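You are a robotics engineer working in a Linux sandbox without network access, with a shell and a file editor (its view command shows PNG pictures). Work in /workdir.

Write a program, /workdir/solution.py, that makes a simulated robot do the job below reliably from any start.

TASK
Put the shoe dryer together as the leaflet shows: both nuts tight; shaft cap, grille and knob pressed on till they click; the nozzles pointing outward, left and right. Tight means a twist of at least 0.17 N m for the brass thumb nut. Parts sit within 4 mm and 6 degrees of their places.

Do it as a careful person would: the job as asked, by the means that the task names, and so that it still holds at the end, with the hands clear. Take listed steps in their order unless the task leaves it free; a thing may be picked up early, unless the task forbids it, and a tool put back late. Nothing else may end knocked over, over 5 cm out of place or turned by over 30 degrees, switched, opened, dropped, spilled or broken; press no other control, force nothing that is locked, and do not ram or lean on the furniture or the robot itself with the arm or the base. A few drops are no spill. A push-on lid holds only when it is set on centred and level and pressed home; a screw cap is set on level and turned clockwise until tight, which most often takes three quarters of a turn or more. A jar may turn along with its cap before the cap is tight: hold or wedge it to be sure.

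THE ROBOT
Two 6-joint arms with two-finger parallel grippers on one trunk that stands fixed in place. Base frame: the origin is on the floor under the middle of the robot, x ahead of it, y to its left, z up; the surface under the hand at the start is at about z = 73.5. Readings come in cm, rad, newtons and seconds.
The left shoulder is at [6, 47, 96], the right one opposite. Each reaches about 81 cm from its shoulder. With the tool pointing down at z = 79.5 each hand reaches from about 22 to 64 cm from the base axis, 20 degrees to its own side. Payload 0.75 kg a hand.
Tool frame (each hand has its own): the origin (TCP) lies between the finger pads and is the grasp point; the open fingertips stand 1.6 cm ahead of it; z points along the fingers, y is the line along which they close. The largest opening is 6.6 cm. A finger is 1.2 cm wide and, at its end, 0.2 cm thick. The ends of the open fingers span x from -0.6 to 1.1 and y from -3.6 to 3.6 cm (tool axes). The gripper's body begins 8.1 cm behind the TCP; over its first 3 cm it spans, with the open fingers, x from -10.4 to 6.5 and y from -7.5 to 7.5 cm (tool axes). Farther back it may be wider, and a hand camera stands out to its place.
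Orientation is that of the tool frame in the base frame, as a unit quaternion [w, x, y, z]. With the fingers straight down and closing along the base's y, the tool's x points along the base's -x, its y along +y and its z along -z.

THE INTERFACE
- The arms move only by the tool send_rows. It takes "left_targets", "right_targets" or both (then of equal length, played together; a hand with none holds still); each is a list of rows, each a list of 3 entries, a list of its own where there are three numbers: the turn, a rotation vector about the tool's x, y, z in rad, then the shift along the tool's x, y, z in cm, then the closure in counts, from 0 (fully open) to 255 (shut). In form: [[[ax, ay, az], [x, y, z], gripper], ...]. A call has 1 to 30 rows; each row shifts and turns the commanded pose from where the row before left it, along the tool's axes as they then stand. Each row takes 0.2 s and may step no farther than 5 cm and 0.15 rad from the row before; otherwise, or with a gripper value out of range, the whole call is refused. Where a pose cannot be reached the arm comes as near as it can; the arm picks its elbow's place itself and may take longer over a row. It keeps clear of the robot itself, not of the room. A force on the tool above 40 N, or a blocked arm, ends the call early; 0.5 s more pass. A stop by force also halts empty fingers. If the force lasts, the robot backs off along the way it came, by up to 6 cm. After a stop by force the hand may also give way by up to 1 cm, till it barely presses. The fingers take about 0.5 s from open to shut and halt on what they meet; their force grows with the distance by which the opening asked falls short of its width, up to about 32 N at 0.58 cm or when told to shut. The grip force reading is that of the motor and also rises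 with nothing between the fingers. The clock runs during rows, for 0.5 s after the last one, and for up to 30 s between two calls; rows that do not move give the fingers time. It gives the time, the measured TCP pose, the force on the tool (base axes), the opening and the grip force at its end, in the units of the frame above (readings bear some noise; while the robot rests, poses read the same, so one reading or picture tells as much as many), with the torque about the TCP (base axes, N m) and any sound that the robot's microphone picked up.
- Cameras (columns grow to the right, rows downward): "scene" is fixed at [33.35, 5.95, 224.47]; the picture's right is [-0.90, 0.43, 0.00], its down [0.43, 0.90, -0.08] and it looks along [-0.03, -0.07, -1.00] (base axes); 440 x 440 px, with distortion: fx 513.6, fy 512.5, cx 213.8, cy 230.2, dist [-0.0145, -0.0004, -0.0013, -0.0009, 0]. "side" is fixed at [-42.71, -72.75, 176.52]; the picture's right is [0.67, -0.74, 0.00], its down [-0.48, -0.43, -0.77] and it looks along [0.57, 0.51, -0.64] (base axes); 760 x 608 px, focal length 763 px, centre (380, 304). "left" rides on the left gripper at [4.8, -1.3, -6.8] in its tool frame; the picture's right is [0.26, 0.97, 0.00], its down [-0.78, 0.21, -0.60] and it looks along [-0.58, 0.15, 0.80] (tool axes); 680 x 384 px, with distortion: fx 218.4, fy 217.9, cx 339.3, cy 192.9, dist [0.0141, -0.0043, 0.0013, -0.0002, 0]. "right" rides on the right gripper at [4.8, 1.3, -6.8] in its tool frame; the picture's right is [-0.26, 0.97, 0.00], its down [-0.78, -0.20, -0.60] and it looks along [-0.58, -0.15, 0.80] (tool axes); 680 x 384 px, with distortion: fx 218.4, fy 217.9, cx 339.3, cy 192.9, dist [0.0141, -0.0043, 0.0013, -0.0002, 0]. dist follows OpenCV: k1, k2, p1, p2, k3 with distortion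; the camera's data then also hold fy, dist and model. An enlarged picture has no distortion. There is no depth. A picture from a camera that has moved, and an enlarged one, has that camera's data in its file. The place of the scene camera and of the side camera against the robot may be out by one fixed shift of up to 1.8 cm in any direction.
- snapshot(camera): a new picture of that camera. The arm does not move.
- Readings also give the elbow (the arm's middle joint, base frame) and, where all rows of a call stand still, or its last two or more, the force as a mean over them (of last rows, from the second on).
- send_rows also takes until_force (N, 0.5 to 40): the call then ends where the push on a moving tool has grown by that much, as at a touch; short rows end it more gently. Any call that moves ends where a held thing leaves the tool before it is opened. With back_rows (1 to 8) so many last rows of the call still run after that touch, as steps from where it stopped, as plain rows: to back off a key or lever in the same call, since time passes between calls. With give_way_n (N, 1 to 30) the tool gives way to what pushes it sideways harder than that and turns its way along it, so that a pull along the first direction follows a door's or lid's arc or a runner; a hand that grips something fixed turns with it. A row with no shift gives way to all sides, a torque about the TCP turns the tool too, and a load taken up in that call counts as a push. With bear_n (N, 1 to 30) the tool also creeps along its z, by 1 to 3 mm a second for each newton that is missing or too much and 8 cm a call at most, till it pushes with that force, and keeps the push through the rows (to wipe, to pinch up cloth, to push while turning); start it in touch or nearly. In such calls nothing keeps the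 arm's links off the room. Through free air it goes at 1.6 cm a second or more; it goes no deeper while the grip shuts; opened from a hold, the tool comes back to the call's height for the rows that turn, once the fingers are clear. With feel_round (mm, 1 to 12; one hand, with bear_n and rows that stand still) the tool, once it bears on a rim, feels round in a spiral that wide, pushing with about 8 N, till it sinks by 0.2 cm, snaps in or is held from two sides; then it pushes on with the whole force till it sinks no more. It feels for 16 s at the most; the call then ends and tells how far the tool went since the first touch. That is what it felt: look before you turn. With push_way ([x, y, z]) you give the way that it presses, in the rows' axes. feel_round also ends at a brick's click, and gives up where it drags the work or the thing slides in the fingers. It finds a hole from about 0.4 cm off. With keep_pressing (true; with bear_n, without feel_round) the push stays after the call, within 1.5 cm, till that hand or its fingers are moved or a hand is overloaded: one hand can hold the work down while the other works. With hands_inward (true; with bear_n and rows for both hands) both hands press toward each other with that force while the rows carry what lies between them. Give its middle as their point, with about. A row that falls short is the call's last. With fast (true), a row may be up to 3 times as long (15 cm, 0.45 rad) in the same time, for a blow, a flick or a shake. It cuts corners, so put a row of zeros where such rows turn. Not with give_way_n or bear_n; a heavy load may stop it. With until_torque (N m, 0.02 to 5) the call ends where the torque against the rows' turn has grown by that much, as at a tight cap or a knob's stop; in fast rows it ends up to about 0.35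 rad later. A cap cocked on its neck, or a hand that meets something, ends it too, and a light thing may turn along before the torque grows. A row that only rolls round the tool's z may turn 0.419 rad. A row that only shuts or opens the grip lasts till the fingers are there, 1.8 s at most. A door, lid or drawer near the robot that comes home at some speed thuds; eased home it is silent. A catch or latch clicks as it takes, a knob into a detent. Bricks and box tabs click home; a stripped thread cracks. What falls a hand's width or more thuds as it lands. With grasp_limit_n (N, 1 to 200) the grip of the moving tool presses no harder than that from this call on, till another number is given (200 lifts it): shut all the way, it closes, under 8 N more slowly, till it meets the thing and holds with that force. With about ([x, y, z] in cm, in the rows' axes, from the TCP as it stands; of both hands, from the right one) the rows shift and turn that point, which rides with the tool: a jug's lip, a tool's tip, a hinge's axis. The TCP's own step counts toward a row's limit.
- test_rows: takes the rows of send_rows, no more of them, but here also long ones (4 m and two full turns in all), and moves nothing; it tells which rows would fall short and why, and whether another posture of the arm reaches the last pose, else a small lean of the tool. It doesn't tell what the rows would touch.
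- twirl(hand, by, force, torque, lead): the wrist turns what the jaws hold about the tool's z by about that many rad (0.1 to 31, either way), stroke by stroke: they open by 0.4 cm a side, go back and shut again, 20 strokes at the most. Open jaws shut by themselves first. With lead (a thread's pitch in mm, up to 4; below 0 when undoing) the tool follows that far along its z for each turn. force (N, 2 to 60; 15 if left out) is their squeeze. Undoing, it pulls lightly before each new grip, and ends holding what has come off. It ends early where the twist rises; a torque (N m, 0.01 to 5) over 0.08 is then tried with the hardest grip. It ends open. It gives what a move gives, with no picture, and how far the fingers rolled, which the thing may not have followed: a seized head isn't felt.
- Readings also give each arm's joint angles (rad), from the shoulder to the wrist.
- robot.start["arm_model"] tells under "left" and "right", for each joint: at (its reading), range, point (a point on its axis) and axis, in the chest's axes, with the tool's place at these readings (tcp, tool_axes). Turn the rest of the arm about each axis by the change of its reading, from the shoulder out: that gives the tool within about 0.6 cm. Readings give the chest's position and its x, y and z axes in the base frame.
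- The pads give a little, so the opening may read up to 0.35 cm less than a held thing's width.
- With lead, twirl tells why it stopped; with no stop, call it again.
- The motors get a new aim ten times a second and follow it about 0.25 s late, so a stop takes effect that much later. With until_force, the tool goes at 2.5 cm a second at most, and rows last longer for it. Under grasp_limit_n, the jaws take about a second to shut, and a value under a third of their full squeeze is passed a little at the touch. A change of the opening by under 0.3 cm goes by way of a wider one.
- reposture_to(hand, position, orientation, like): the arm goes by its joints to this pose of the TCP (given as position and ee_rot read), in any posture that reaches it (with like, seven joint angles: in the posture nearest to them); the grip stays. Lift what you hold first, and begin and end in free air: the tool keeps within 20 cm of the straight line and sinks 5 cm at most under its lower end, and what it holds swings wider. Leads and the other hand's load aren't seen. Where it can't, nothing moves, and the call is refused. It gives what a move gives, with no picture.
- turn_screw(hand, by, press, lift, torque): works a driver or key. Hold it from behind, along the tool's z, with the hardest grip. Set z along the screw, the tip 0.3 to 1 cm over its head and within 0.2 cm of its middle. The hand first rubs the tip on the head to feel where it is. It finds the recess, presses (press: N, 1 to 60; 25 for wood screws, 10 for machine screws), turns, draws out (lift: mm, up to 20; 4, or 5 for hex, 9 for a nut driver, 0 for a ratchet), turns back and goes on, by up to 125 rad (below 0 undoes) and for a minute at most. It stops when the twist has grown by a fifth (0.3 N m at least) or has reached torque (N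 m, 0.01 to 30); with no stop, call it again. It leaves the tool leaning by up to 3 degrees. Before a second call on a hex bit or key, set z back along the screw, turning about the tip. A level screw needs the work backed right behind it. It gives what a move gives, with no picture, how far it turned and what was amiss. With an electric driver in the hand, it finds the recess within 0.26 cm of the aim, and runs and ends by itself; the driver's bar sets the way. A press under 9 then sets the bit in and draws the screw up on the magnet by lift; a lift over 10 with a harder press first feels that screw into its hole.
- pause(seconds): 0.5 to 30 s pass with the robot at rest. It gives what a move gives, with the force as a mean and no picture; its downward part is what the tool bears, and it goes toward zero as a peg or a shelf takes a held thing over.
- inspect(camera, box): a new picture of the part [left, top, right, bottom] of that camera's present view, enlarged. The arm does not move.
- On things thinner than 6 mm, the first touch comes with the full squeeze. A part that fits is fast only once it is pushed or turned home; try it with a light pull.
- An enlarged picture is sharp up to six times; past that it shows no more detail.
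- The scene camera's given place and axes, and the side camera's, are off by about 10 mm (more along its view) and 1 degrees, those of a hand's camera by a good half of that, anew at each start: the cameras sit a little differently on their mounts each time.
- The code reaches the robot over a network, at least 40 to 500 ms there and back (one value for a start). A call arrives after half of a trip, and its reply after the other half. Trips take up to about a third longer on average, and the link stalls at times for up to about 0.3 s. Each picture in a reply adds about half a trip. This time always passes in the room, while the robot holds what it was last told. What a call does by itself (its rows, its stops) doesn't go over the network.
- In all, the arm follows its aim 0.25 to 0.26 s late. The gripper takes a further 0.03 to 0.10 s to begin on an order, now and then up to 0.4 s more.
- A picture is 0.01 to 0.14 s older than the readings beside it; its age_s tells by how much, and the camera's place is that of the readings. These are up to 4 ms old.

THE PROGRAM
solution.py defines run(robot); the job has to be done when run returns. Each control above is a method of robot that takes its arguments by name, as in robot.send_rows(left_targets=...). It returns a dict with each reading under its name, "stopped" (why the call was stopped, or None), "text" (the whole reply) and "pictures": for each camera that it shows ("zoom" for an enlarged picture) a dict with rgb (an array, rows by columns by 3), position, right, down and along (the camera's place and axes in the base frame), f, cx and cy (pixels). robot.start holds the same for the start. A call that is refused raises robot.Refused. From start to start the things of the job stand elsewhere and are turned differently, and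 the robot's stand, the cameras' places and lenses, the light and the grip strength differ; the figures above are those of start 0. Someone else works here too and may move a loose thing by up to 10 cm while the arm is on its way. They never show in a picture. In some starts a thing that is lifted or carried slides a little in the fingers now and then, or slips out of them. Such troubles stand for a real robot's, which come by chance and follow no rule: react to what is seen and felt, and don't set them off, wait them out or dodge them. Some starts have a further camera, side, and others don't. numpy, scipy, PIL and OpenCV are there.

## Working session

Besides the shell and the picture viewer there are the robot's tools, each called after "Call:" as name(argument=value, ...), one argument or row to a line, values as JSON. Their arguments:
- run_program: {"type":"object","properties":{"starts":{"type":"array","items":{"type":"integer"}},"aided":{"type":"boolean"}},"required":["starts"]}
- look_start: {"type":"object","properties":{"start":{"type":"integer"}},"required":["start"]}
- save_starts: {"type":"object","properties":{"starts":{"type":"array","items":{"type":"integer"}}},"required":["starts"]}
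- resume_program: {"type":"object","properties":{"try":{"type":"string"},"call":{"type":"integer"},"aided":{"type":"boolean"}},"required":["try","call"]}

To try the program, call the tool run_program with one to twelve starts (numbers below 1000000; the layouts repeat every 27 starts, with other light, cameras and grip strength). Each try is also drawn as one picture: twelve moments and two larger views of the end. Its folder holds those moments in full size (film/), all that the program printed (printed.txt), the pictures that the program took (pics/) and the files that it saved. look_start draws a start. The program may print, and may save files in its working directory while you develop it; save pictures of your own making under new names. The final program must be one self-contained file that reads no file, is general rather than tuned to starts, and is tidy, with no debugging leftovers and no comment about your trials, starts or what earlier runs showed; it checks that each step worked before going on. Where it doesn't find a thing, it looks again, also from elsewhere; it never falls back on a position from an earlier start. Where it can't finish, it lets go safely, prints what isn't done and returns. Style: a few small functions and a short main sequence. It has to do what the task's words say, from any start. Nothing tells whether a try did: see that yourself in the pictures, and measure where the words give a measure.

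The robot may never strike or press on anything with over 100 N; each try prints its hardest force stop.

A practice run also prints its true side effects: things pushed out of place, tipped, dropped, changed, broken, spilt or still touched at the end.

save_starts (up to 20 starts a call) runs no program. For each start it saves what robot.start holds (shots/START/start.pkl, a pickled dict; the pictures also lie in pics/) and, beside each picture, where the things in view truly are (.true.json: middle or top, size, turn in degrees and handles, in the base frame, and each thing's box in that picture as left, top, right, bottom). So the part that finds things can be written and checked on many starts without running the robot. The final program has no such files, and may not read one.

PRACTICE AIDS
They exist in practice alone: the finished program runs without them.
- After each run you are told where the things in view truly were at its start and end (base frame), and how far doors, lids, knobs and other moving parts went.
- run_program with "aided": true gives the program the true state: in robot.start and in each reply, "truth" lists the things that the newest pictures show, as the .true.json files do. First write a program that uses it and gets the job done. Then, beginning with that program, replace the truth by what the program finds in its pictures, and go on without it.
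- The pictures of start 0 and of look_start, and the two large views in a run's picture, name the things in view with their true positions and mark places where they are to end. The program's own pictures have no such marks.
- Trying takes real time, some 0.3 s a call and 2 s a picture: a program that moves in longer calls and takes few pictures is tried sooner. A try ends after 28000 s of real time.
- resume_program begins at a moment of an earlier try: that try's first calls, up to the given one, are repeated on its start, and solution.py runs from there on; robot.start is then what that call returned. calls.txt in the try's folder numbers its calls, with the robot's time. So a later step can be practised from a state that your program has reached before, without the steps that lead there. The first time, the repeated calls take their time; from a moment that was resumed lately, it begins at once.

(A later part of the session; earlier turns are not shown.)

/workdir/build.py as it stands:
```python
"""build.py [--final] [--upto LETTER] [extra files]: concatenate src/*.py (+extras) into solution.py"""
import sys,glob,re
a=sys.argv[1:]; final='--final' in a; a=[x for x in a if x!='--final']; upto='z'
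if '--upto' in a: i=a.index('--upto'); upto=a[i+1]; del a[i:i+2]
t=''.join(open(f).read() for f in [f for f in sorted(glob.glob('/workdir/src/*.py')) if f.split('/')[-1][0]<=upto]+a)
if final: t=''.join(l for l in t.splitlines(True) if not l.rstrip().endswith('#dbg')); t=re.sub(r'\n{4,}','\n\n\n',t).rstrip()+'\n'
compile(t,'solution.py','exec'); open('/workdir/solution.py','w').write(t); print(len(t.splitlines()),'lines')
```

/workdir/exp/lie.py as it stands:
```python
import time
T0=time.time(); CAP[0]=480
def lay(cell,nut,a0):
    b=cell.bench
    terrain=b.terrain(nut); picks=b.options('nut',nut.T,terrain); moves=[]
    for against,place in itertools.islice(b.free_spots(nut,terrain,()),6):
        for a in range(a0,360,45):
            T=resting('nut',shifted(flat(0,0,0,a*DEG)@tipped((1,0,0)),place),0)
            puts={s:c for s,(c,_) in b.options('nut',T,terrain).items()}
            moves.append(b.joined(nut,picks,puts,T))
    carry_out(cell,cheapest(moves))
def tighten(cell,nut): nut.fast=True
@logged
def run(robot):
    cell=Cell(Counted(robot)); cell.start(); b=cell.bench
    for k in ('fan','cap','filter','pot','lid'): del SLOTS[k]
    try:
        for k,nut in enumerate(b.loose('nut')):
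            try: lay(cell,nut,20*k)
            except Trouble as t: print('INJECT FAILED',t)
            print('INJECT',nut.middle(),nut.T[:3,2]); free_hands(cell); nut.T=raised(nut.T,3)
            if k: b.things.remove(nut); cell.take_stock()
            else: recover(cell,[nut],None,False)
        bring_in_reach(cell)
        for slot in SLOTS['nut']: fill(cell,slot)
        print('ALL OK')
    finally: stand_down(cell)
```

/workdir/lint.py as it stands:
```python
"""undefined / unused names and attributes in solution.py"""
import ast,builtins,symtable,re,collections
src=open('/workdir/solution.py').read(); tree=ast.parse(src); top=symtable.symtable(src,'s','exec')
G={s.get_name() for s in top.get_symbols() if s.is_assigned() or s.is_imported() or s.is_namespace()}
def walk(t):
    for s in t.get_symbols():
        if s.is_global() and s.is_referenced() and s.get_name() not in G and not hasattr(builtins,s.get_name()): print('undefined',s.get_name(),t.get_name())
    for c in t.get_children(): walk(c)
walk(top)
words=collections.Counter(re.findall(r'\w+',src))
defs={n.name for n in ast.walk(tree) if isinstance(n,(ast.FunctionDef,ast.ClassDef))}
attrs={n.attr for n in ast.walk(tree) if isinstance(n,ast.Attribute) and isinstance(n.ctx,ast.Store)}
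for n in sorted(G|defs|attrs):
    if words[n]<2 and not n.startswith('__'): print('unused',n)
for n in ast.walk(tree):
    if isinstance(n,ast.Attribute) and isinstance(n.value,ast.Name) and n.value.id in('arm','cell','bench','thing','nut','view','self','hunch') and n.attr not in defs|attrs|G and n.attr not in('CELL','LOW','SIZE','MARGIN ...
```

Call:
run_program(
  starts=[1012,1021,1003,1026,1018,1024],
)

```text
start 1012: the program ran to its end; ended at 145 s after 70 calls; force stops 0; side effects: none; picture: runs/042_start1012/film.png
truly, at the start (base frame, cm): dryer housing middle [44.0, 6.5, 77.5], turned -90.0 degrees; yellow fan wheel middle [30.0, 15.7, 74.6], turned 117.0 degrees; blue filter middle [31.7, 45.5, 76.5], turned 1.0 degrees; green charcoal pot middle [26.6, 28.8, 75.6], turned 112.0 degrees; blue filter middle [31.8, 41.1, 76.5], turned 1.0 degrees; green charcoal pot middle [25.2, 55.3, 75.6], turned -169.0 degrees; dryer lid middle [47.1, 39.7, 74.8], turned -99.0 degrees; long air tube middle [49.5, -38.2, 80.6], turned -166.0 degrees; orange nozzle middle [57.4, -16.0, 75.0], turned 49.0 degrees; long air tube middle [52.1, -43.6, 80.6], turned 2.0 degrees; orange nozzle middle [29.6, -13.4, 77.1], turned -18.0 degrees; short air tube middle [54.6, 2.1, 77.6], turned 174.0 degrees; orange nozzle middle [31.4, -33.7, 77.1], turned 123.0 degrees; short air tube middle [24.8, -31.8, 77.6], turned 52.0 degrees; orange nozzle middle [35.5, -35.3, 75.8], turned -79.0 degrees; red shaft cap middle [54.5, -10.5, 74.2], turned 80.0 degrees
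truly, at the end (base frame, cm): dryer housing middle [44.0, 6.5, 77.5], turned -90.0 degrees; yellow fan wheel middle [30.0, 15.7, 74.6], turned 117.0 degrees; blue filter middle [31.7, 45.5, 76.5], turned 1.0 degrees; green charcoal pot middle [26.6, 28.8, 75.6], turned 112.0 degrees; blue filter middle [31.8, 41.1, 76.5], turned 1.0 degrees; green charcoal pot middle [25.2, 55.3, 75.6], turned -169.0 degrees; dryer lid middle [47.1, 39.7, 74.8], turned -99.0 degrees; long air tube middle [49.5, -38.2, 80.6], turned -166.0 degrees; orange nozzle middle [57.4, -16.0, 75.0], turned 49.0 degrees; long air tube middle [52.1, -43.6, 80.6], turned 2.0 degrees; orange nozzle middle [29.6, -13.4, 77.1], turned -18.0 degrees; short air tube middle [54.6, 2.1, 77.6], turned 174.0 degrees; orange nozzle middle [31.4, -33.7, 77.1], turned 123.0 degrees; short air tube middle [24.8, -31.8, 77.6], turned 52.0 degrees; orange nozzle middle [35.5, -35.3, 75.8], turned -79.0 degrees; red shaft cap middle [54.5, -10.5, 74.2], turned 80.0 degrees

start 1021: the program ran to its end; ended at 58 s after 38 calls; force stops 0; side effects: none; picture: runs/042_start1021/film.png
truly, at the start (base frame, cm): dryer housing middle [46.2, -8.3, 77.5], turned 179.0 degrees; yellow fan wheel middle [26.4, -0.1, 74.6], turned -58.0 degrees; blue filter middle [34.1, 29.5, 76.5], turned 0.0 degrees; green charcoal pot middle [31.5, 15.0, 75.6], turned 148.0 degrees; blue filter middle [34.0, 25.1, 76.5], turned 0.0 degrees; green charcoal pot middle [35.5, 7.3, 75.6], turned -153.0 degrees; dryer lid middle [50.8, 18.3, 74.8], turned -89.0 degrees; long air tube middle [52.2, -62.0, 80.6], turned 128.0 degrees; orange nozzle middle [36.8, -30.4, 77.1], turned 37.0 degrees; long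 air tube middle [54.5, -28.3, 80.6], turned 66.0 degrees; orange nozzle middle [50.5, -37.4, 77.1], turned 12.0 degrees; short air tube middle [53.2, -44.3, 77.6], turned -106.0 degrees; orange nozzle middle [33.1, -45.8, 77.1], turned -171.0 degrees; short air tube middle [33.9, -23.2, 77.6], turned -11.0 degrees; orange nozzle middle [31.8, -54.8, 77.1], turned -40.0 degrees; red shaft cap middle [25.3, 8.4, 74.2], turned 59.0 degrees
truly, at the end (base frame, cm): dryer housing middle [46.2, -8.3, 77.5], turned 179.0 degrees; yellow fan wheel middle [26.4, -0.1, 74.6], turned -58.0 degrees; blue filter middle [34.1, 29.5, 76.5], turned 0.0 degrees; green charcoal pot middle [31.5, 15.0, 75.6], turned 148.0 degrees; blue filter middle [34.0, 25.1, 76.5], turned 0.0 degrees; green charcoal pot middle [35.5, 7.3, 75.6], turned -153.0 degrees; dryer lid middle [50.8, 18.3, 74.8], turned -89.0 degrees; long air tube middle [52.2, -62.0, 80.6], turned 128.0 degrees; orange nozzle middle [36.8, -30.4, 77.1], turned 37.0 degrees; long air tube middle [54.5, -28.3, 80.6], turned 66.0 degrees; orange nozzle middle [50.5, -37.4, 77.1], turned 12.0 degrees; short air tube middle [53.2, -44.3, 77.6], turned -106.0 degrees; orange nozzle middle [33.1, -45.8, 77.1], turned -171.0 degrees; short air tube middle [33.9, -23.2, 77.6], turned -11.0 degrees; orange nozzle middle [31.8, -54.8, 77.1], turned -40.0 degrees; red shaft cap middle [25.3, 8.4, 74.2], turned 59.0 degrees

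start 1003: the program ran to its end; ended at 65 s after 39 calls; force stops 0; side effects: none; picture: runs/042_start1003/film.png
truly, at the start (base frame, cm): dryer housing middle [39.2, -9.2, 77.5], turned 177.0 degrees; yellow fan wheel middle [20.2, 11.9, 74.6], turned -35.0 degrees; blue filter middle [31.8, 35.6, 76.5], turned -11.0 degrees; green charcoal pot middle [29.5, 19.9, 75.6], turned 97.0 degrees; blue filter middle [31.0, 31.3, 76.5], turned -11.0 degrees; green charcoal pot middle [25.8, 3.9, 75.6], turned -8.0 degrees; dryer lid middle [48.0, 17.5, 74.8], turned 81.0 degrees; long air tube middle [52.6, -31.3, 80.6], turned 72.0 degrees; orange nozzle middle [36.6, -22.5, 77.1], turned -26.0 degrees; long air tube middle [58.7, -25.6, 80.6], turned 166.0 degrees; orange nozzle middle [36.4, -31.1, 77.1], turned 34.0 degrees; short air tube middle [68.0, -45.9, 77.6], turned 96.0 degrees; orange nozzle middle [55.3, -40.7, 77.1], turned 159.0 degrees; short air tube middle [27.8, -32.6, 77.6], turned -144.0 degrees; orange nozzle middle [37.4, -42.7, 77.1], turned 124.0 degrees; red shaft cap middle [34.8, 11.6, 74.2], turned -166.0 degrees
truly, at the end (base frame, cm): dryer housing middle [39.2, -9.2, 77.5], turned 177.0 degrees; yellow fan wheel middle [20.2, 11.9, 74.6], turned -35.0 degrees; blue filter middle [31.8, 35.6, 76.5], turned -11.0 degrees; green charcoal pot middle [29.5, 19.9, 75.6], turned 97.0 degrees; blue filter middle [31.0, 31.3, 76.5], turned -11.0 degrees; green charcoal pot middle [25.8, 3.9, 75.6], turned -8.0 degrees; dryer lid middle [48.0, 17.5, 74.8], turned 81.0 degrees; long air tube middle [52.6, -31.3, 80.6], turned 72.0 degrees; orange nozzle middle [36.6, -22.5, 77.1], turned -26.0 degrees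; long air tube middle [58.7, -25.6, 80.6], turned 166.0 degrees; orange nozzle middle [36.4, -31.1, 77.1], turned 34.0 degrees; short air tube middle [68.0, -45.9, 77.6], turned 96.0 degrees; orange nozzle middle [55.3, -40.7, 77.1], turned 159.0 degrees; short air tube middle [27.8, -32.6, 77.6], turned -144.0 degrees; orange nozzle middle [37.4, -42.7, 77.1], turned 124.0 degrees; red shaft cap middle [34.8, 11.6, 74.2], turned -166.0 degrees

start 1026: the program ran to its end; ended at 117 s after 67 calls; force stops 0; side effects: none; picture: runs/042_start1026/film.png
truly, at the start (base frame, cm): dryer housing middle [41.8, -4.6, 77.5], turned -83.0 degrees; yellow fan wheel middle [27.2, -5.1, 74.6], turned -95.0 degrees; blue filter middle [26.5, 39.0, 76.5], turned -4.0 degrees; green charcoal pot middle [34.5, 23.5, 75.6], turned -85.0 degrees; blue filter middle [26.2, 34.6, 76.5], turned -4.0 degrees; green charcoal pot middle [26.1, 21.5, 75.6], turned 157.0 degrees; dryer lid middle [48.9, 26.8, 74.8], turned -86.0 degrees; long air tube middle [60.8, -31.9, 80.6], turned 93.0 degrees; orange nozzle middle [42.1, -23.0, 77.9], turned 180.0 degrees; long air tube middle [54.6, -23.8, 80.6], turned -57.0 degrees; orange nozzle middle [34.3, -25.0, 77.1], turned -85.0 degrees; short air tube middle [26.4, -28.9, 77.6], turned -129.0 degrees; orange nozzle middle [32.4, -44.1, 77.1], turned 130.0 degrees; short air tube middle [61.6, -14.4, 77.6], turned 8.0 degrees; orange nozzle middle [59.3, -48.9, 77.1], turned 171.0 degrees; red shaft cap middle [31.1, 18.8, 74.2], turned 100.0 degrees
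truly, at the end (base frame, cm): dryer housing middle [41.8, -4.6, 77.5], turned -83.0 degrees; yellow fan wheel middle [27.2, -5.1, 74.6], turned -95.0 degrees; blue filter middle [26.5, 39.0, 76.5], turned -4.0 degrees; green charcoal pot middle [34.5, 23.5, 75.6], turned -85.0 degrees; blue filter middle [26.2, 34.6, 76.5], turned -4.0 degrees; green charcoal pot middle [26.1, 21.5, 75.6], turned 157.0 degrees; dryer lid middle [48.9, 26.8, 74.8], turned -86.0 degrees; long air tube middle [60.8, -31.9, 80.6], turned 93.0 degrees; orange nozzle middle [42.1, -23.0, 77.9], turned 180.0 degrees; long air tube middle [54.6, -23.8, 80.6], turned -57.0 degrees; orange nozzle middle [34.3, -25.0, 77.1], turned -85.0 degrees; short air tube middle [26.4, -28.9, 77.6], turned -129.0 degrees; orange nozzle middle [32.4, -44.1, 77.1], turned 130.0 degrees; short air tube middle [61.6, -14.4, 77.6], turned 8.0 degrees; orange nozzle middle [59.3, -48.9, 77.1], turned 171.0 degrees; red shaft cap middle [31.1, 18.8, 74.2], turned 100.0 degrees

start 1018: the program ran to its end; ended at 102 s after 63 calls; force stops 0; side effects: none; picture: runs/042_start1018/film.png
truly, at the start (base frame, cm): dryer housing middle [39.0, 6.5, 77.5], turned -90.0 degrees; yellow fan wheel middle [22.0, 19.4, 74.6], turned 95.0 degrees; blue filter middle [23.8, 40.2, 76.5], turned 3.0 degrees; green charcoal pot middle [22.0, 50.1, 75.6], turned 126.0 degrees; blue filter middle [24.0, 35.8, 76.5], turned 3.0 degrees; green charcoal pot middle [54.5, 6.5, 75.6], turned -73.0 degrees; dryer lid middle [42.3, 38.9, 74.8], turned -71.0 degrees; long air tube middle [50.2, -23.3, 80.6], turned 29.0 degrees; orange nozzle middle [53.0, -17.9, 75.0], turned -11.0 degrees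; long air tube middle [21.3, -23.0, 80.6], turned 34.0 degrees; orange nozzle middle [37.3, -18.6, 77.9], turned 176.0 degrees; short air tube middle [28.6, -30.4, 77.6], turned -152.0 degrees; orange nozzle middle [36.8, -25.6, 77.9], turned 176.0 degrees; short air tube middle [56.2, -10.5, 77.6], turned -103.0 degrees; orange nozzle middle [46.2, -39.9, 77.1], turned -20.0 degrees; red shaft cap middle [20.3, -5.8, 74.2], turned 94.0 degrees
truly, at the end (base frame, cm): dryer housing middle [39.0, 6.5, 77.5], turned -90.0 degrees; yellow fan wheel middle [22.0, 19.4, 74.6], turned 95.0 degrees; blue filter middle [23.8, 40.2, 76.5], turned 3.0 degrees; green charcoal pot middle [22.0, 50.1, 75.6], turned 126.0 degrees; blue filter middle [24.0, 35.8, 76.5], turned 3.0 degrees; green charcoal pot middle [54.5, 6.5, 75.6], turned -73.0 degrees; dryer lid middle [42.3, 38.9, 74.8], turned -71.0 degrees; long air tube middle [50.2, -23.3, 80.6], turned 29.0 degrees; orange nozzle middle [53.0, -17.9, 75.0], turned -11.0 degrees; long air tube middle [21.3, -23.0, 80.6], turned 34.0 degrees; orange nozzle middle [37.3, -18.6, 77.9], turned 176.0 degrees; short air tube middle [28.6, -30.4, 77.6], turned -152.0 degrees; orange nozzle middle [36.8, -25.6, 77.9], turned 176.0 degrees; short air tube middle [56.2, -10.5, 77.6], turned -103.0 degrees; orange nozzle middle [46.2, -39.9, 77.1], turned -20.0 degrees; red shaft cap middle [20.3, -5.8, 74.2], turned 94.0 degrees

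start 1024: the program ran to its end; ended at 106 s after 61 calls; force stops 0; side effects: none; picture: runs/042_start1024/film.png
truly, at the start (base frame, cm): dryer housing middle [58.9, -9.1, 77.5], turned -87.0 degrees; yellow fan wheel middle [36.9, 6.4, 74.6], turned -141.0 degrees; blue filter middle [47.0, 33.1, 76.5], turned -13.0 degrees; green charcoal pot middle [46.3, 16.3, 75.6], turned 156.0 degrees; blue filter middle [46.0, 28.8, 76.5], turned -13.0 degrees; green charcoal pot middle [38.2, -20.7, 75.6], turned 34.0 degrees; dryer lid middle [60.3, 25.9, 74.8], turned -91.0 degrees; long air tube middle [68.8, -56.6, 80.6], turned -113.0 degrees; orange nozzle middle [40.5, -30.3, 77.1], turned 6.0 degrees; long air tube middle [73.1, -48.2, 80.6], turned -136.0 degrees; orange nozzle middle [68.3, -38.1, 75.0], turned 24.0 degrees; short air tube middle [71.9, -24.4, 77.6], turned 160.0 degrees; orange nozzle middle [44.7, -37.3, 77.1], turned 69.0 degrees; short air tube middle [65.0, -43.9, 77.6], turned 82.0 degrees; orange nozzle middle [41.5, -56.5, 77.1], turned 97.0 degrees; red shaft cap middle [39.9, -6.1, 74.2], turned -147.0 degrees
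truly, at the end (base frame, cm): dryer housing middle [58.9, -9.1, 77.5], turned -87.0 degrees; yellow fan wheel middle [36.9, 6.4, 74.6], turned -141.0 degrees; blue filter middle [47.0, 33.1, 76.5], turned -13.0 degrees; green charcoal pot middle [46.3, 16.3, 75.6], turned 156.0 degrees; blue filter middle [46.0, 28.8, 76.5], turned -13.0 degrees; green charcoal pot middle [38.2, -20.7, 75.6], turned 34.0 degrees; dryer lid middle [60.3, 25.9, 74.8], turned -91.0 degrees; long air tube middle [68.8, -56.6, 80.6], turned -113.0 degrees; orange nozzle middle [40.5, -30.3, 77.1], turned 6.0 degrees; long air tube middle [73.1, -48.2, 80.6], turned -136.0 degrees; orange nozzle middle [68.3, -38.1, 75.0], turned 24.0 degrees; short air tube middle [71.9, -24.4, 77.6], turned 160.0 degrees; orange nozzle middle [44.7, -37.3, 77.1], turned 69.0 degrees; short air tube middle [65.0, -43.9, 77.6], turned 82.0 degrees; orange nozzle middle [41.5, -56.5, 77.1], turned 97.0 degrees; red shaft cap middle [39.9, -6.1, 74.2], turned -147.0 degrees
```

```bash
cd /workdir && for s in 1012 1021 1026 1018 1024; do echo == $s; sed ':a;N;$!ba;s/\n     \[o/ [o/g' runs/042_start$s/log.txt | awk '/found rack/,0' | grep -v "travel\|^    \|File" | cut -c1-140 | tail -12; done
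```

```text
== 1012
   lower [-0.   -0.    1.05] [-2.6  1.7  2. ]
   lower [ 0.01 -0.02  0.67] [-3.3  0.5  0.7]
   lower [ 0.02 -0.03  0.39] [-2.7  1.9  0.3]
   lower [-0.04 -0.06  0.19] [-2.4  1.3  0.9]
   lower [ 0.04 -0.07  0.08] [-2.5  1.8  0.5]
   lower [ 0.03 -0.04 -0.12] [-2.7  1.2  2.6]
   lower [ 0.05 -0.05 -0.13] [-4.1 -0.1  5.9]
   lower [ 0.07 -0.06 -0.12] [-5.4  1.   7.9]
  track nut 0.59 166 0.59 [ 0.01 -0.06  0.02] [-0.77 -0.12  1.57] [o011] c69
  face 0.86 0.17 1.0
Traceback (most recent call last):
KeyError: 'lid'
== 1021
  found rack 0.52 [ 43.09 -43.46  73.5 ] 1.0 [o005] c38
INJECT FAILED there is no way to get at the part
INJECT [ 25.79 -46.57  74.28] [-0.  0.  1.]
Traceback (most recent call last):
KeyError: 'lid'
== 1026
   lower [-0.03  0.01  0.68] [-0.8  1.4  0.5]
   lower [-0.04  0.06  0.33] [-0.7  1.7  0.9]
   lower [-0.07  0.06  0.14] [-1.1  1.6  2.1]
   lower [-0.07  0.06 -0.02] [-1.3  1.   0.9]
   lower [-0.07  0.06 -0.17] [-2.   3.   1.4]
   lower [-0.05  0.   -0.16] [-1.6  3.1  3.8]
   lower [-0.01 -0.08 -0.16] [-1.8  2.3  5.3]
   lower [ 0.01 -0.11 -0.17] [-2.5  4.2  7.5]
  track nut 0.55 163 0.55 [ 0.06 -0.1   0.08] [-0.13  0.51  3.39] [o011] c65
  face 0.93 0.12 1.0
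Traceback (most recent call last):
KeyError: 'lid'
== 1018
  hold 0.56 140 2.28 [-0.02  0.   -0.   -0.07 -0.84 -0.11] [o009] c51
   lower [-0.   -0.    0.94] [-3.1  2.4  1.5]
   lower [-0.04  0.03  0.52] [-2.9  1.4  1.8]
   lower [-0.02 -0.05  0.43] [-2.6  1.3  3.7]
   lower [-0.04 -0.02  0.33] [-4.2  1.5  5. ]
   lower [-0.06 -0.01  0.19] [-3.9  1.2  5.1]
   lower [-0.09 -0.04  0.08] [-4.   1.4  3.7]
   lower [-0.09 -0.02 -0.04] [-5.2  3.   9.3]
  track nut 0.7 143 0.7 [ 0.25 -0.26  0.11] [-0.16  0.   -1.43] [o010] c62
INJECT [ 34.67 -52.83  74.77] [-0.02 -1.    0.01]
Traceback (most recent call last):
KeyError: 'lid'
== 1024
  at pick [0.03 0.03 0.01]
  hold 0.62 168 2.33 [-0.05  0.1   0.04  0.02 -0.11 -0.06] [o008] c48
  hold 0.54 168 2.33 [ 0.03  0.01 -0.05 -0.06  0.27  0.17] [o009] c51
   lower [-0.   -0.    1.13] [-4.4  0.8  0.6]
   lower [-0.07  0.01  0.67] [-4.6  0.3  2. ]
   lower [ 0.07 -0.01  0.58] [-3.8  1.   3.4]
   lower [0.13 0.01 0.58] [-5.2  0.9  5.6]
   lower [ 0.2  -0.04  0.5 ] [-4.6 -0.3  6.7]
  track nut 0.54 166 0.54 [-0.13  0.25 -0.01] [ 0.45 -0.46  0.01] [o010] c60
INJECT [ 61.3  -52.15  75.17] [-0.71 -0.7  -0.02]
Traceback (most recent call last):
KeyError: 'lid'
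```

```bash
cd /workdir && grep -n "MOVE\|INJECT\|File\|Trouble" runs/042_start1012/log.txt | cut -c1-150; sed -i "s/    for k in ('fan','cap','filter','pot','lid'): del SLOTS\[k\]//" exp/lie.py && cat >> exp/lie.py <<'E'
_is_done=is_done
def is_done(b,slot): return slot.kind!='nut' or _is_done(b,slot)
E
python build.py exp/common.py exp/lie.py
```

```text
43:MOVE nut right False 5.1 [32.51  9.07 75.53] [ 0.56  0.41 -0.72] [ 37.7  -46.9   74.69]
60:INJECT FAILED something keeps the nut off the table
61:INJECT [ 38.69 -47.34  75.72] [ 0.7  -0.71  0.01]
78:  File "solution.py", line 2726, in run
81:  File "solution.py", line 2755, in run
84:  File "solution.py", line 2553, in recover
87:  File "solution.py", line 2541, in look_for_lost
2761 lines
```

```bash
cd /workdir && cat >> exp/lie.py <<'E'
_put_down=put_down
def put_down(cell,arm,goal):
    arm.balks=2; return _put_down(cell,arm,goal)
E
python build.py exp/common.py exp/lie.py
```

```text
2764 lines
```

Call:
run_program(
  starts=[1012,1026,1018,1024],
)

```text
start 1012: the program ran to its end; ended at 1015 s after 481 calls; force stops 0; side effects: none; picture: runs/043_start1012/film.png
truly, at the start (base frame, cm): dryer housing middle [44.0, 6.5, 77.5], turned -90.0 degrees; yellow fan wheel middle [30.0, 15.7, 74.6], turned 117.0 degrees; blue filter middle [31.7, 45.5, 76.5], turned 1.0 degrees; green charcoal pot middle [26.6, 28.8, 75.6], turned 112.0 degrees; blue filter middle [31.8, 41.1, 76.5], turned 1.0 degrees; green charcoal pot middle [25.2, 55.3, 75.6], turned -169.0 degrees; dryer lid middle [47.1, 39.7, 74.8], turned -99.0 degrees; long air tube middle [49.5, -38.2, 80.6], turned -166.0 degrees; orange nozzle middle [57.4, -16.0, 75.0], turned 49.0 degrees; long air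 tube middle [52.1, -43.6, 80.6], turned 2.0 degrees; orange nozzle middle [29.6, -13.4, 77.1], turned -18.0 degrees; short air tube middle [54.6, 2.1, 77.6], turned 174.0 degrees; orange nozzle middle [31.4, -33.7, 77.1], turned 123.0 degrees; short air tube middle [24.8, -31.8, 77.6], turned 52.0 degrees; orange nozzle middle [35.5, -35.3, 75.8], turned -79.0 degrees; red shaft cap middle [54.5, -10.5, 74.2], turned 80.0 degrees
truly, at the end (base frame, cm): dryer housing middle [33.0, 7.0, 77.5], turned -89.0 degrees; yellow fan wheel middle [34.0, 53.2, 74.6], turned -114.0 degrees; blue filter middle [31.7, 45.5, 76.5], turned 1.0 degrees; green charcoal pot middle [26.6, 28.8, 75.6], turned 112.0 degrees; blue filter middle [31.8, 41.1, 76.5], turned 1.0 degrees; green charcoal pot middle [25.2, 55.3, 75.6], turned -169.0 degrees; dryer lid middle [47.1, 39.7, 74.8], turned -99.0 degrees; long air tube middle [49.5, -38.2, 80.6], turned -166.0 degrees; orange nozzle middle [57.4, -16.0, 75.0], turned 49.0 degrees; long air tube middle [52.1, -43.6, 80.6], turned 2.0 degrees; orange nozzle middle [29.6, -13.4, 77.1], turned -18.0 degrees; short air tube middle [54.6, 2.1, 77.6], turned 174.0 degrees; orange nozzle middle [31.4, -33.7, 77.1], turned 123.0 degrees; short air tube middle [24.8, -31.8, 77.6], turned 52.0 degrees; orange nozzle middle [35.5, -35.3, 75.8], turned -79.0 degrees; red shaft cap middle [54.5, -10.5, 74.2], turned 80.0 degrees

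start 1026: the program ran to its end; ended at 525 s after 337 calls; force stops 0; side effects: none; picture: runs/043_start1026/film.png
truly, at the start (base frame, cm): dryer housing middle [41.8, -4.6, 77.5], turned -83.0 degrees; yellow fan wheel middle [27.2, -5.1, 74.6], turned -95.0 degrees; blue filter middle [26.5, 39.0, 76.5], turned -4.0 degrees; green charcoal pot middle [34.5, 23.5, 75.6], turned -85.0 degrees; blue filter middle [26.2, 34.6, 76.5], turned -4.0 degrees; green charcoal pot middle [26.1, 21.5, 75.6], turned 157.0 degrees; dryer lid middle [48.9, 26.8, 74.8], turned -86.0 degrees; long air tube middle [60.8, -31.9, 80.6], turned 93.0 degrees; orange nozzle middle [42.1, -23.0, 77.9], turned 180.0 degrees; long air tube middle [54.6, -23.8, 80.6], turned -57.0 degrees; orange nozzle middle [34.3, -25.0, 77.1], turned -85.0 degrees; short air tube middle [26.4, -28.9, 77.6], turned -129.0 degrees; orange nozzle middle [32.4, -44.1, 77.1], turned 130.0 degrees; short air tube middle [61.6, -14.4, 77.6], turned 8.0 degrees; orange nozzle middle [59.3, -48.9, 77.1], turned 171.0 degrees; red shaft cap middle [31.1, 18.8, 74.2], turned 100.0 degrees
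truly, at the end (base frame, cm): dryer housing middle [33.1, -2.9, 77.5], turned -82.0 degrees; yellow fan wheel middle [49.4, -52.8, 74.6], turned -35.0 degrees; blue filter middle [26.5, 39.0, 76.5], turned -4.0 degrees; green charcoal pot middle [34.5, 23.5, 75.6], turned -85.0 degrees; blue filter middle [26.2, 34.6, 76.5], turned -4.0 degrees; green charcoal pot middle [26.1, 21.5, 75.6], turned 157.0 degrees; dryer lid middle [48.9, 26.8, 74.8], turned -86.0 degrees; long air tube middle [60.8, -31.9, 80.6], turned 93.0 degrees; orange nozzle middle [42.1, -23.0, 77.9], turned 180.0 degrees; long air tube middle [54.6, -23.8, 80.6], turned -57.0 degrees; orange nozzle middle [34.3, -25.0, 77.1], turned -85.0 degrees; short air tube middle [26.4, -28.9, 77.6], turned -129.0 degrees; orange nozzle middle [32.4, -44.1, 77.1], turned 130.0 degrees; short air tube middle [61.6, -14.4, 77.6], turned 8.0 degrees; orange nozzle middle [59.3, -48.9, 77.1], turned 171.0 degrees; red shaft cap middle [31.1, 18.8, 74.2], turned 100.0 degrees

start 1018: the program ran to its end; ended at 458 s after 299 calls; force stops 0; side effects: none; picture: runs/043_start1018/film.png
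truly, at the start (base frame, cm): dryer housing middle [39.0, 6.5, 77.5], turned -90.0 degrees; yellow fan wheel middle [22.0, 19.4, 74.6], turned 95.0 degrees; blue filter middle [23.8, 40.2, 76.5], turned 3.0 degrees; green charcoal pot middle [22.0, 50.1, 75.6], turned 126.0 degrees; blue filter middle [24.0, 35.8, 76.5], turned 3.0 degrees; green charcoal pot middle [54.5, 6.5, 75.6], turned -73.0 degrees; dryer lid middle [42.3, 38.9, 74.8], turned -71.0 degrees; long air tube middle [50.2, -23.3, 80.6], turned 29.0 degrees; orange nozzle middle [53.0, -17.9, 75.0], turned -11.0 degrees; long air tube middle [21.3, -23.0, 80.6], turned 34.0 degrees; orange nozzle middle [37.3, -18.6, 77.9], turned 176.0 degrees; short air tube middle [28.6, -30.4, 77.6], turned -152.0 degrees; orange nozzle middle [36.8, -25.6, 77.9], turned 176.0 degrees; short air tube middle [56.2, -10.5, 77.6], turned -103.0 degrees; orange nozzle middle [46.2, -39.9, 77.1], turned -20.0 degrees; red shaft cap middle [20.3, -5.8, 74.2], turned 94.0 degrees
truly, at the end (base frame, cm): dryer housing middle [39.0, 6.5, 77.5], turned -90.0 degrees; yellow fan wheel middle [22.0, 19.4, 74.6], turned 95.0 degrees; blue filter middle [23.8, 40.2, 76.5], turned 3.0 degrees; green charcoal pot middle [22.0, 50.1, 75.6], turned 126.0 degrees; blue filter middle [24.0, 35.8, 76.5], turned 3.0 degrees; green charcoal pot middle [54.5, 6.5, 75.6], turned -73.0 degrees; dryer lid middle [42.3, 38.9, 74.8], turned -71.0 degrees; long air tube middle [50.2, -23.3, 80.6], turned 29.0 degrees; orange nozzle middle [53.0, -17.9, 75.0], turned -11.0 degrees; long air tube middle [21.3, -23.0, 80.6], turned 34.0 degrees; orange nozzle middle [37.3, -18.6, 77.9], turned 176.0 degrees; short air tube middle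 [28.6, -30.4, 77.6], turned -152.0 degrees; orange nozzle middle [36.8, -25.6, 77.9], turned 176.0 degrees; short air tube middle [56.2, -10.5, 77.6], turned -103.0 degrees; orange nozzle middle [46.2, -39.9, 77.1], turned -20.0 degrees; red shaft cap middle [20.3, -5.8, 74.2], turned 94.0 degrees

start 1024: the program ran to its end; ended at 547 s after 336 calls; force stops 0; side effects: none; picture: runs/043_start1024/film.png
truly, at the start (base frame, cm): dryer housing middle [58.9, -9.1, 77.5], turned -87.0 degrees; yellow fan wheel middle [36.9, 6.4, 74.6], turned -141.0 degrees; blue filter middle [47.0, 33.1, 76.5], turned -13.0 degrees; green charcoal pot middle [46.3, 16.3, 75.6], turned 156.0 degrees; blue filter middle [46.0, 28.8, 76.5], turned -13.0 degrees; green charcoal pot middle [38.2, -20.7, 75.6], turned 34.0 degrees; dryer lid middle [60.3, 25.9, 74.8], turned -91.0 degrees; long air tube middle [68.8, -56.6, 80.6], turned -113.0 degrees; orange nozzle middle [40.5, -30.3, 77.1], turned 6.0 degrees; long air tube middle [73.1, -48.2, 80.6], turned -136.0 degrees; orange nozzle middle [68.3, -38.1, 75.0], turned 24.0 degrees; short air tube middle [71.9, -24.4, 77.6], turned 160.0 degrees; orange nozzle middle [44.7, -37.3, 77.1], turned 69.0 degrees; short air tube middle [65.0, -43.9, 77.6], turned 82.0 degrees; orange nozzle middle [41.5, -56.5, 77.1], turned 97.0 degrees; red shaft cap middle [39.9, -6.1, 74.2], turned -147.0 degrees
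truly, at the end (base frame, cm): dryer housing middle [55.6, -9.9, 77.5], turned -88.0 degrees; yellow fan wheel middle [36.9, 6.4, 74.6], turned -141.0 degrees; blue filter middle [47.0, 33.1, 76.5], turned -13.0 degrees; green charcoal pot middle [46.3, 16.3, 75.6], turned 156.0 degrees; blue filter middle [46.0, 28.8, 76.5], turned -13.0 degrees; green charcoal pot middle [38.2, -20.7, 75.6], turned 34.0 degrees; dryer lid middle [60.3, 25.9, 74.8], turned -91.0 degrees; long air tube middle [68.8, -56.6, 80.6], turned -113.0 degrees; orange nozzle middle [40.5, -30.3, 77.1], turned 6.0 degrees; long air tube middle [73.1, -48.2, 80.6], turned -136.0 degrees; orange nozzle middle [68.3, -38.1, 75.0], turned 24.0 degrees; short air tube middle [71.9, -24.4, 77.6], turned 160.0 degrees; orange nozzle middle [44.7, -37.3, 77.1], turned 69.0 degrees; short air tube middle [65.0, -43.9, 77.6], turned 82.0 degrees; orange nozzle middle [41.5, -56.5, 77.1], turned 97.0 degrees; red shaft cap middle [39.9, -6.1, 74.2], turned -147.0 degrees
```

```bash
cd /workdir; for d in runs/043_start*; do echo == $d; sed ':a;N;$!ba;s/\n     \[o/ [o/g' $d/log.txt | awk '/found rack/,0' | grep "MOVE nut\|INJECT\|Trouble\|found nut\|ALL OK\|Error\|== done" | cut -c1-120 | tail -24; done
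```

```text
== runs/043_start1012
  found nut 0.4 [80.56 25.05 73.9 ] 0.69 [o052] c176
  found nut 0.52 [ 31.5  -44.43  73.9 ] 0.69 [o056] c186
  found nut 0.37 [ 68.89 -55.89  74.69] 0.0 [o059] c192
  found nut 0.37 [ 66.25 -25.37  73.9 ] 0.69 [o061] c196
  found nut 0.41 [61.  20.5 73.9] 0.69 [o063] c200
  found nut 0.48 [65.28 23.78 74.69] -0.0 [o065] c206
  found nut 0.58 [62.09 16.73 73.9 ] 0.69 [o081] c253
  found nut 0.45 [19.23  0.21 74.69] 0.0 [o085] c261
  found nut 0.5 [ 31.45 -44.47  73.9 ] 0.69 [o087] c268
  found nut 0.37 [ 31.38 -44.4   73.9 ] 0.69 [o089] c272
  found nut 0.39 [ 29.97 -43.31  74.69] 0.0 [o090] c274
MOVE nut right True 5.8 [ 38.53 -47.55  75.57] [ 0.39 -0.38 -0.84] [38.99  7.76 80.7 ]
Trouble: the nut is not to be seen in its place
  found nut 0.6 [39.45 13.96 74.52] 0.77 [o113] c365
MOVE nut right True 5.2 [ 31.83 -44.12  75.06] [-0.66  0.29 -0.69] [38.96  7.92 80.7 ]
== done nut call 425 cpu 103 wall 436
Trouble: the nut is not where it was
  found nut 0.47 [39.17 13.66 75.41] 0.68 [o130] c433
Trouble: there is no way to get at the part
MOVE nut left True 8.0 [37.7  13.38 76.96] [ 0.42 -0.02 -0.91] [27.68  7.42 80.7 ]
Trouble: the nut is not in the fingers
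  found nut 0.5 [38.35 13.18 76.46] -1.0 [o141] c473
    if s.n>CAP[0]: raise SystemError('call cap')
SystemError: call cap
== runs/043_start1018
MOVE nut right False 13.1 [55.53 -3.63 75.12] [ 0.6 -0.  -0.8] [ 34.5  -53.3   74.69]
INJECT [ 34.94 -54.24  74.73] [-0.04 -1.    0.02]
  found nut 0.49 [ 35.17 -53.02  74.69] 0.0 [o011] c65
MOVE nut left False 6.5 [51.41 15.74 75.47] [-0.08 -0.76 -0.64] [55.3  47.5  74.69]
INJECT [54.83 47.54 74.78] [-0.94 -0.33 -0.  ]
  found nut 0.52 [75.26  2.21 74.69] 0.0 [o025] c122
  found nut 0.56 [63.98 -3.47 74.69] 0.0 [o027] c127
  found nut 0.45 [65.48  1.86 74.69] -0.0 [o028] c129
  found nut 0.54 [68.24 28.44 74.69] 0.0 [o029] c133
  found nut 0.39 [67.11 28.5  74.69] 0.0 [o030] c135
MOVE nut right True 5.0 [ 35.1  -55.05  75.06] [ 0.02  0.72 -0.69] [44.81  6.2  80.7 ]
Trouble: the fingers do not get round the nut
MOVE nut right True 5.1 [ 35.28 -54.67  75.83] [-0.13  0.73 -0.67] [44.81  6.2  80.7 ]
== done nut call 199 cpu 39 wall 169
Trouble: the nut is not where it was
  found nut 0.5 [62.72 12.71 74.69] 0.0 [o058] c242
  found nut 0.38 [65.49 11.13 74.69] -0.0 [o059] c244
  found nut 0.66 [54.88 47.6  73.9 ] 0.69 [o060] c246
  found nut 0.52 [55.45 47.65 74.69] -0.0 [o061] c248
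Trouble: there is no way to get at the part
MOVE nut left True 5.2 [54.1  47.02 75.87] [ 0.56  0.37 -0.74] [33.51  6.28 80.7 ]
== done nut call 298 cpu 64 wall 257
ALL OK
== runs/043_start1024
MOVE nut right False 4.0 [ 38.78 -11.57  75.47] [ 0.77 -0.   -0.64] [ 61.7  -51.7   74.69]
INJECT FAILED the nut is not where it was
INJECT [ 39.24 -11.57  74.28] [0. 0. 1.]
  found nut 0.69 [45.39 -4.78 73.5 ] 1.0 [o007] c42
MOVE nut right False 3.8 [ 43.45 -14.    75.01] [ 0.56 -0.41 -0.72] [ 44.1  -13.3   74.69]
INJECT [ 43.27 -13.15  74.77] [-0.91  0.41 -0.03]
  found nut 0.48 [ 76.87 -14.    74.69] 0.0 [o021] c105
  found nut 0.42 [ 76.   -13.98  74.69] -0.0 [o022] c107
MOVE nut right False 5.0 [44.99 -4.87 75.41] [ 0.12  0.03 -0.99] [ 37.7 -11.7  73.5]
MOVE nut right True 4.4 [ 37.89 -11.35  75.65] [ 0.26 -0.43 -0.87] [61.07 -9.99 80.7 ]
== done nut call 213 cpu 43 wall 184
Trouble: there is no way to get at the part
Trouble: the nut is not where it was
  found nut 0.51 [41.24 51.65 73.9 ] 0.69 [o068] c268
  found nut 0.66 [ 44.35 -14.27  73.9 ] 0.69 [o071] c274
  found nut 0.45 [ 44.31 -13.88  74.69] -0.0 [o072] c278
MOVE nut right True 9.8 [ 42.48 -13.15  75.14] [ 0.65 -0.12 -0.75] [ 49.8  -10.16  80.7 ]
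== done nut call 334 cpu 67 wall 286
ALL OK
== runs/043_start1026
MOVE nut left False 7.5 [54.4   9.14 75.53] [ 0.21 -0.66 -0.72] [34.5  42.7  74.69]
INJECT FAILED the nut did not stay where it was put
INJECT [35.27 43.1  76.72] [ 0.7   0.72 -0.  ]
  found nut 0.47 [31.47 56.17 73.9 ] 0.69 [o011] c56
MOVE nut right False 6.7 [25.72 10.04 75.47] [-0.08  0.76 -0.64] [ 47.3  -53.3   74.69]
INJECT FAILED the fingers do not get round the nut
INJECT [25.65  9.69 74.25] [0.   0.02 1.  ]
  found nut 0.73 [25.67 10.5  73.5 ] 1.0 [o017] c87
MOVE nut left False 3.2 [25.37 10.5  75.45] [ 0.  0. -1.] [34.5 31.5 73.5]
MOVE nut left True 2.4 [34.41 31.08 75.41] [-0.05  0.11 -0.99] [38.07 -2.29 80.7 ]
== done nut call 230 cpu 38 wall 182
MOVE nut left True 4.8 [31.06 55.84 75.52] [ 0.03  0.02 -1.  ] [27.08 -3.9  80.7 ]
Trouble: the nut is not where it was
  found nut 0.67 [69.61  0.44 73.9 ] 0.69 [o057] c268
  found nut 0.48 [48.36 52.22 73.9 ] 0.69 [o061] c277
  found nut 0.56 [35.25 44.39 73.9 ] 0.69 [o063] c281
  found nut 0.43 [34.52 43.07 73.9 ] 0.69 [o064] c283
MOVE nut left True 5.8 [35.06 43.9  75.54] [-0.28 -0.44 -0.85] [27.08 -3.9  80.7 ]
MOVE nut left True 7.9 [35.26 44.82 75.23] [-0.28 -0.48 -0.83] [27.08 -3.9  80.7 ]
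== done nut call 336 cpu 61 wall 274
ALL OK
```

```bash
cd /workdir && diff -r src src_041 | grep -c '^[<>]'; python build.py --final && python lint.py; grep -n "print(\|#" solution.py | cut -c1-170; head -30 solution.py; awk 'length>135' solution.py | wc -l
```

```text
35
2636 lines
22:# ---------------------------------------------------------------- poses
90:# ---------------------------------------------------------------- shapes
248:# ---------------------------------------------------------------- the parts (cm, origin under the middle)
392:# ---------------------------------------------------------------- fitting shapes to pictures
603:# ---------------------------------------------------------------- kinematics and calibration
763:# ---------------------------------------------------------------- moving and looking
969:# ---------------------------------------------------------------- finding things
971:TINTS = {  # hue, saturation and brightness, measured against the table's wood
1002:FALLEN = {  # which of its own directions points down when a thing does not stand
1202:# ---------------------------------------------------------------- planning grips
1205:GRIPS = {  # what is pinched: its width, the heights to pinch at, how far out on the pads, the tips' lowest height
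1391:# ---------------------------------------------------------------- planning moves
1394:SLOTS = {  # each part's place on the housing, and the height at which it first meets its seat
1685:# ---------------------------------------------------------------- looking round and getting about
1982:# ---------------------------------------------------------------- picking up and putting on
1986:AIMING = {"nozzle": (0.3, 0.3), "lid": (0.2, 0.2)}  # how far off a seat may be seen, and from how far it takes its part
2468:# ---------------------------------------------------------------- the job
2538:            print("Trouble:", trouble)
2620:            print("Trouble:", trouble)
2633:        print("Stopped:", trouble)
2636:    print("Not done: " + ", ".join(undone) if undone else "The shoe dryer is put together.")
import collections
import contextlib
import copy
import functools
import itertools
import math
import re

import cv2
import numpy as np
from scipy.interpolate import CubicSpline
from scipy.spatial import ConvexHull
from scipy.spatial.transform import Rotation

TABLE = 73.5
UP = np.array([0.0, 0.0, 1.0])
DEG = math.pi / 180
inv = np.linalg.inv
norm = np.linalg.norm


# ---------------------------------------------------------------- poses

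def pose(place=(0, 0, 0), axes=None):
    T = np.eye(4)
    T[:3, 3] = place
    if axes is not None:
        T[:3, :3] = axes
    return T

0
```

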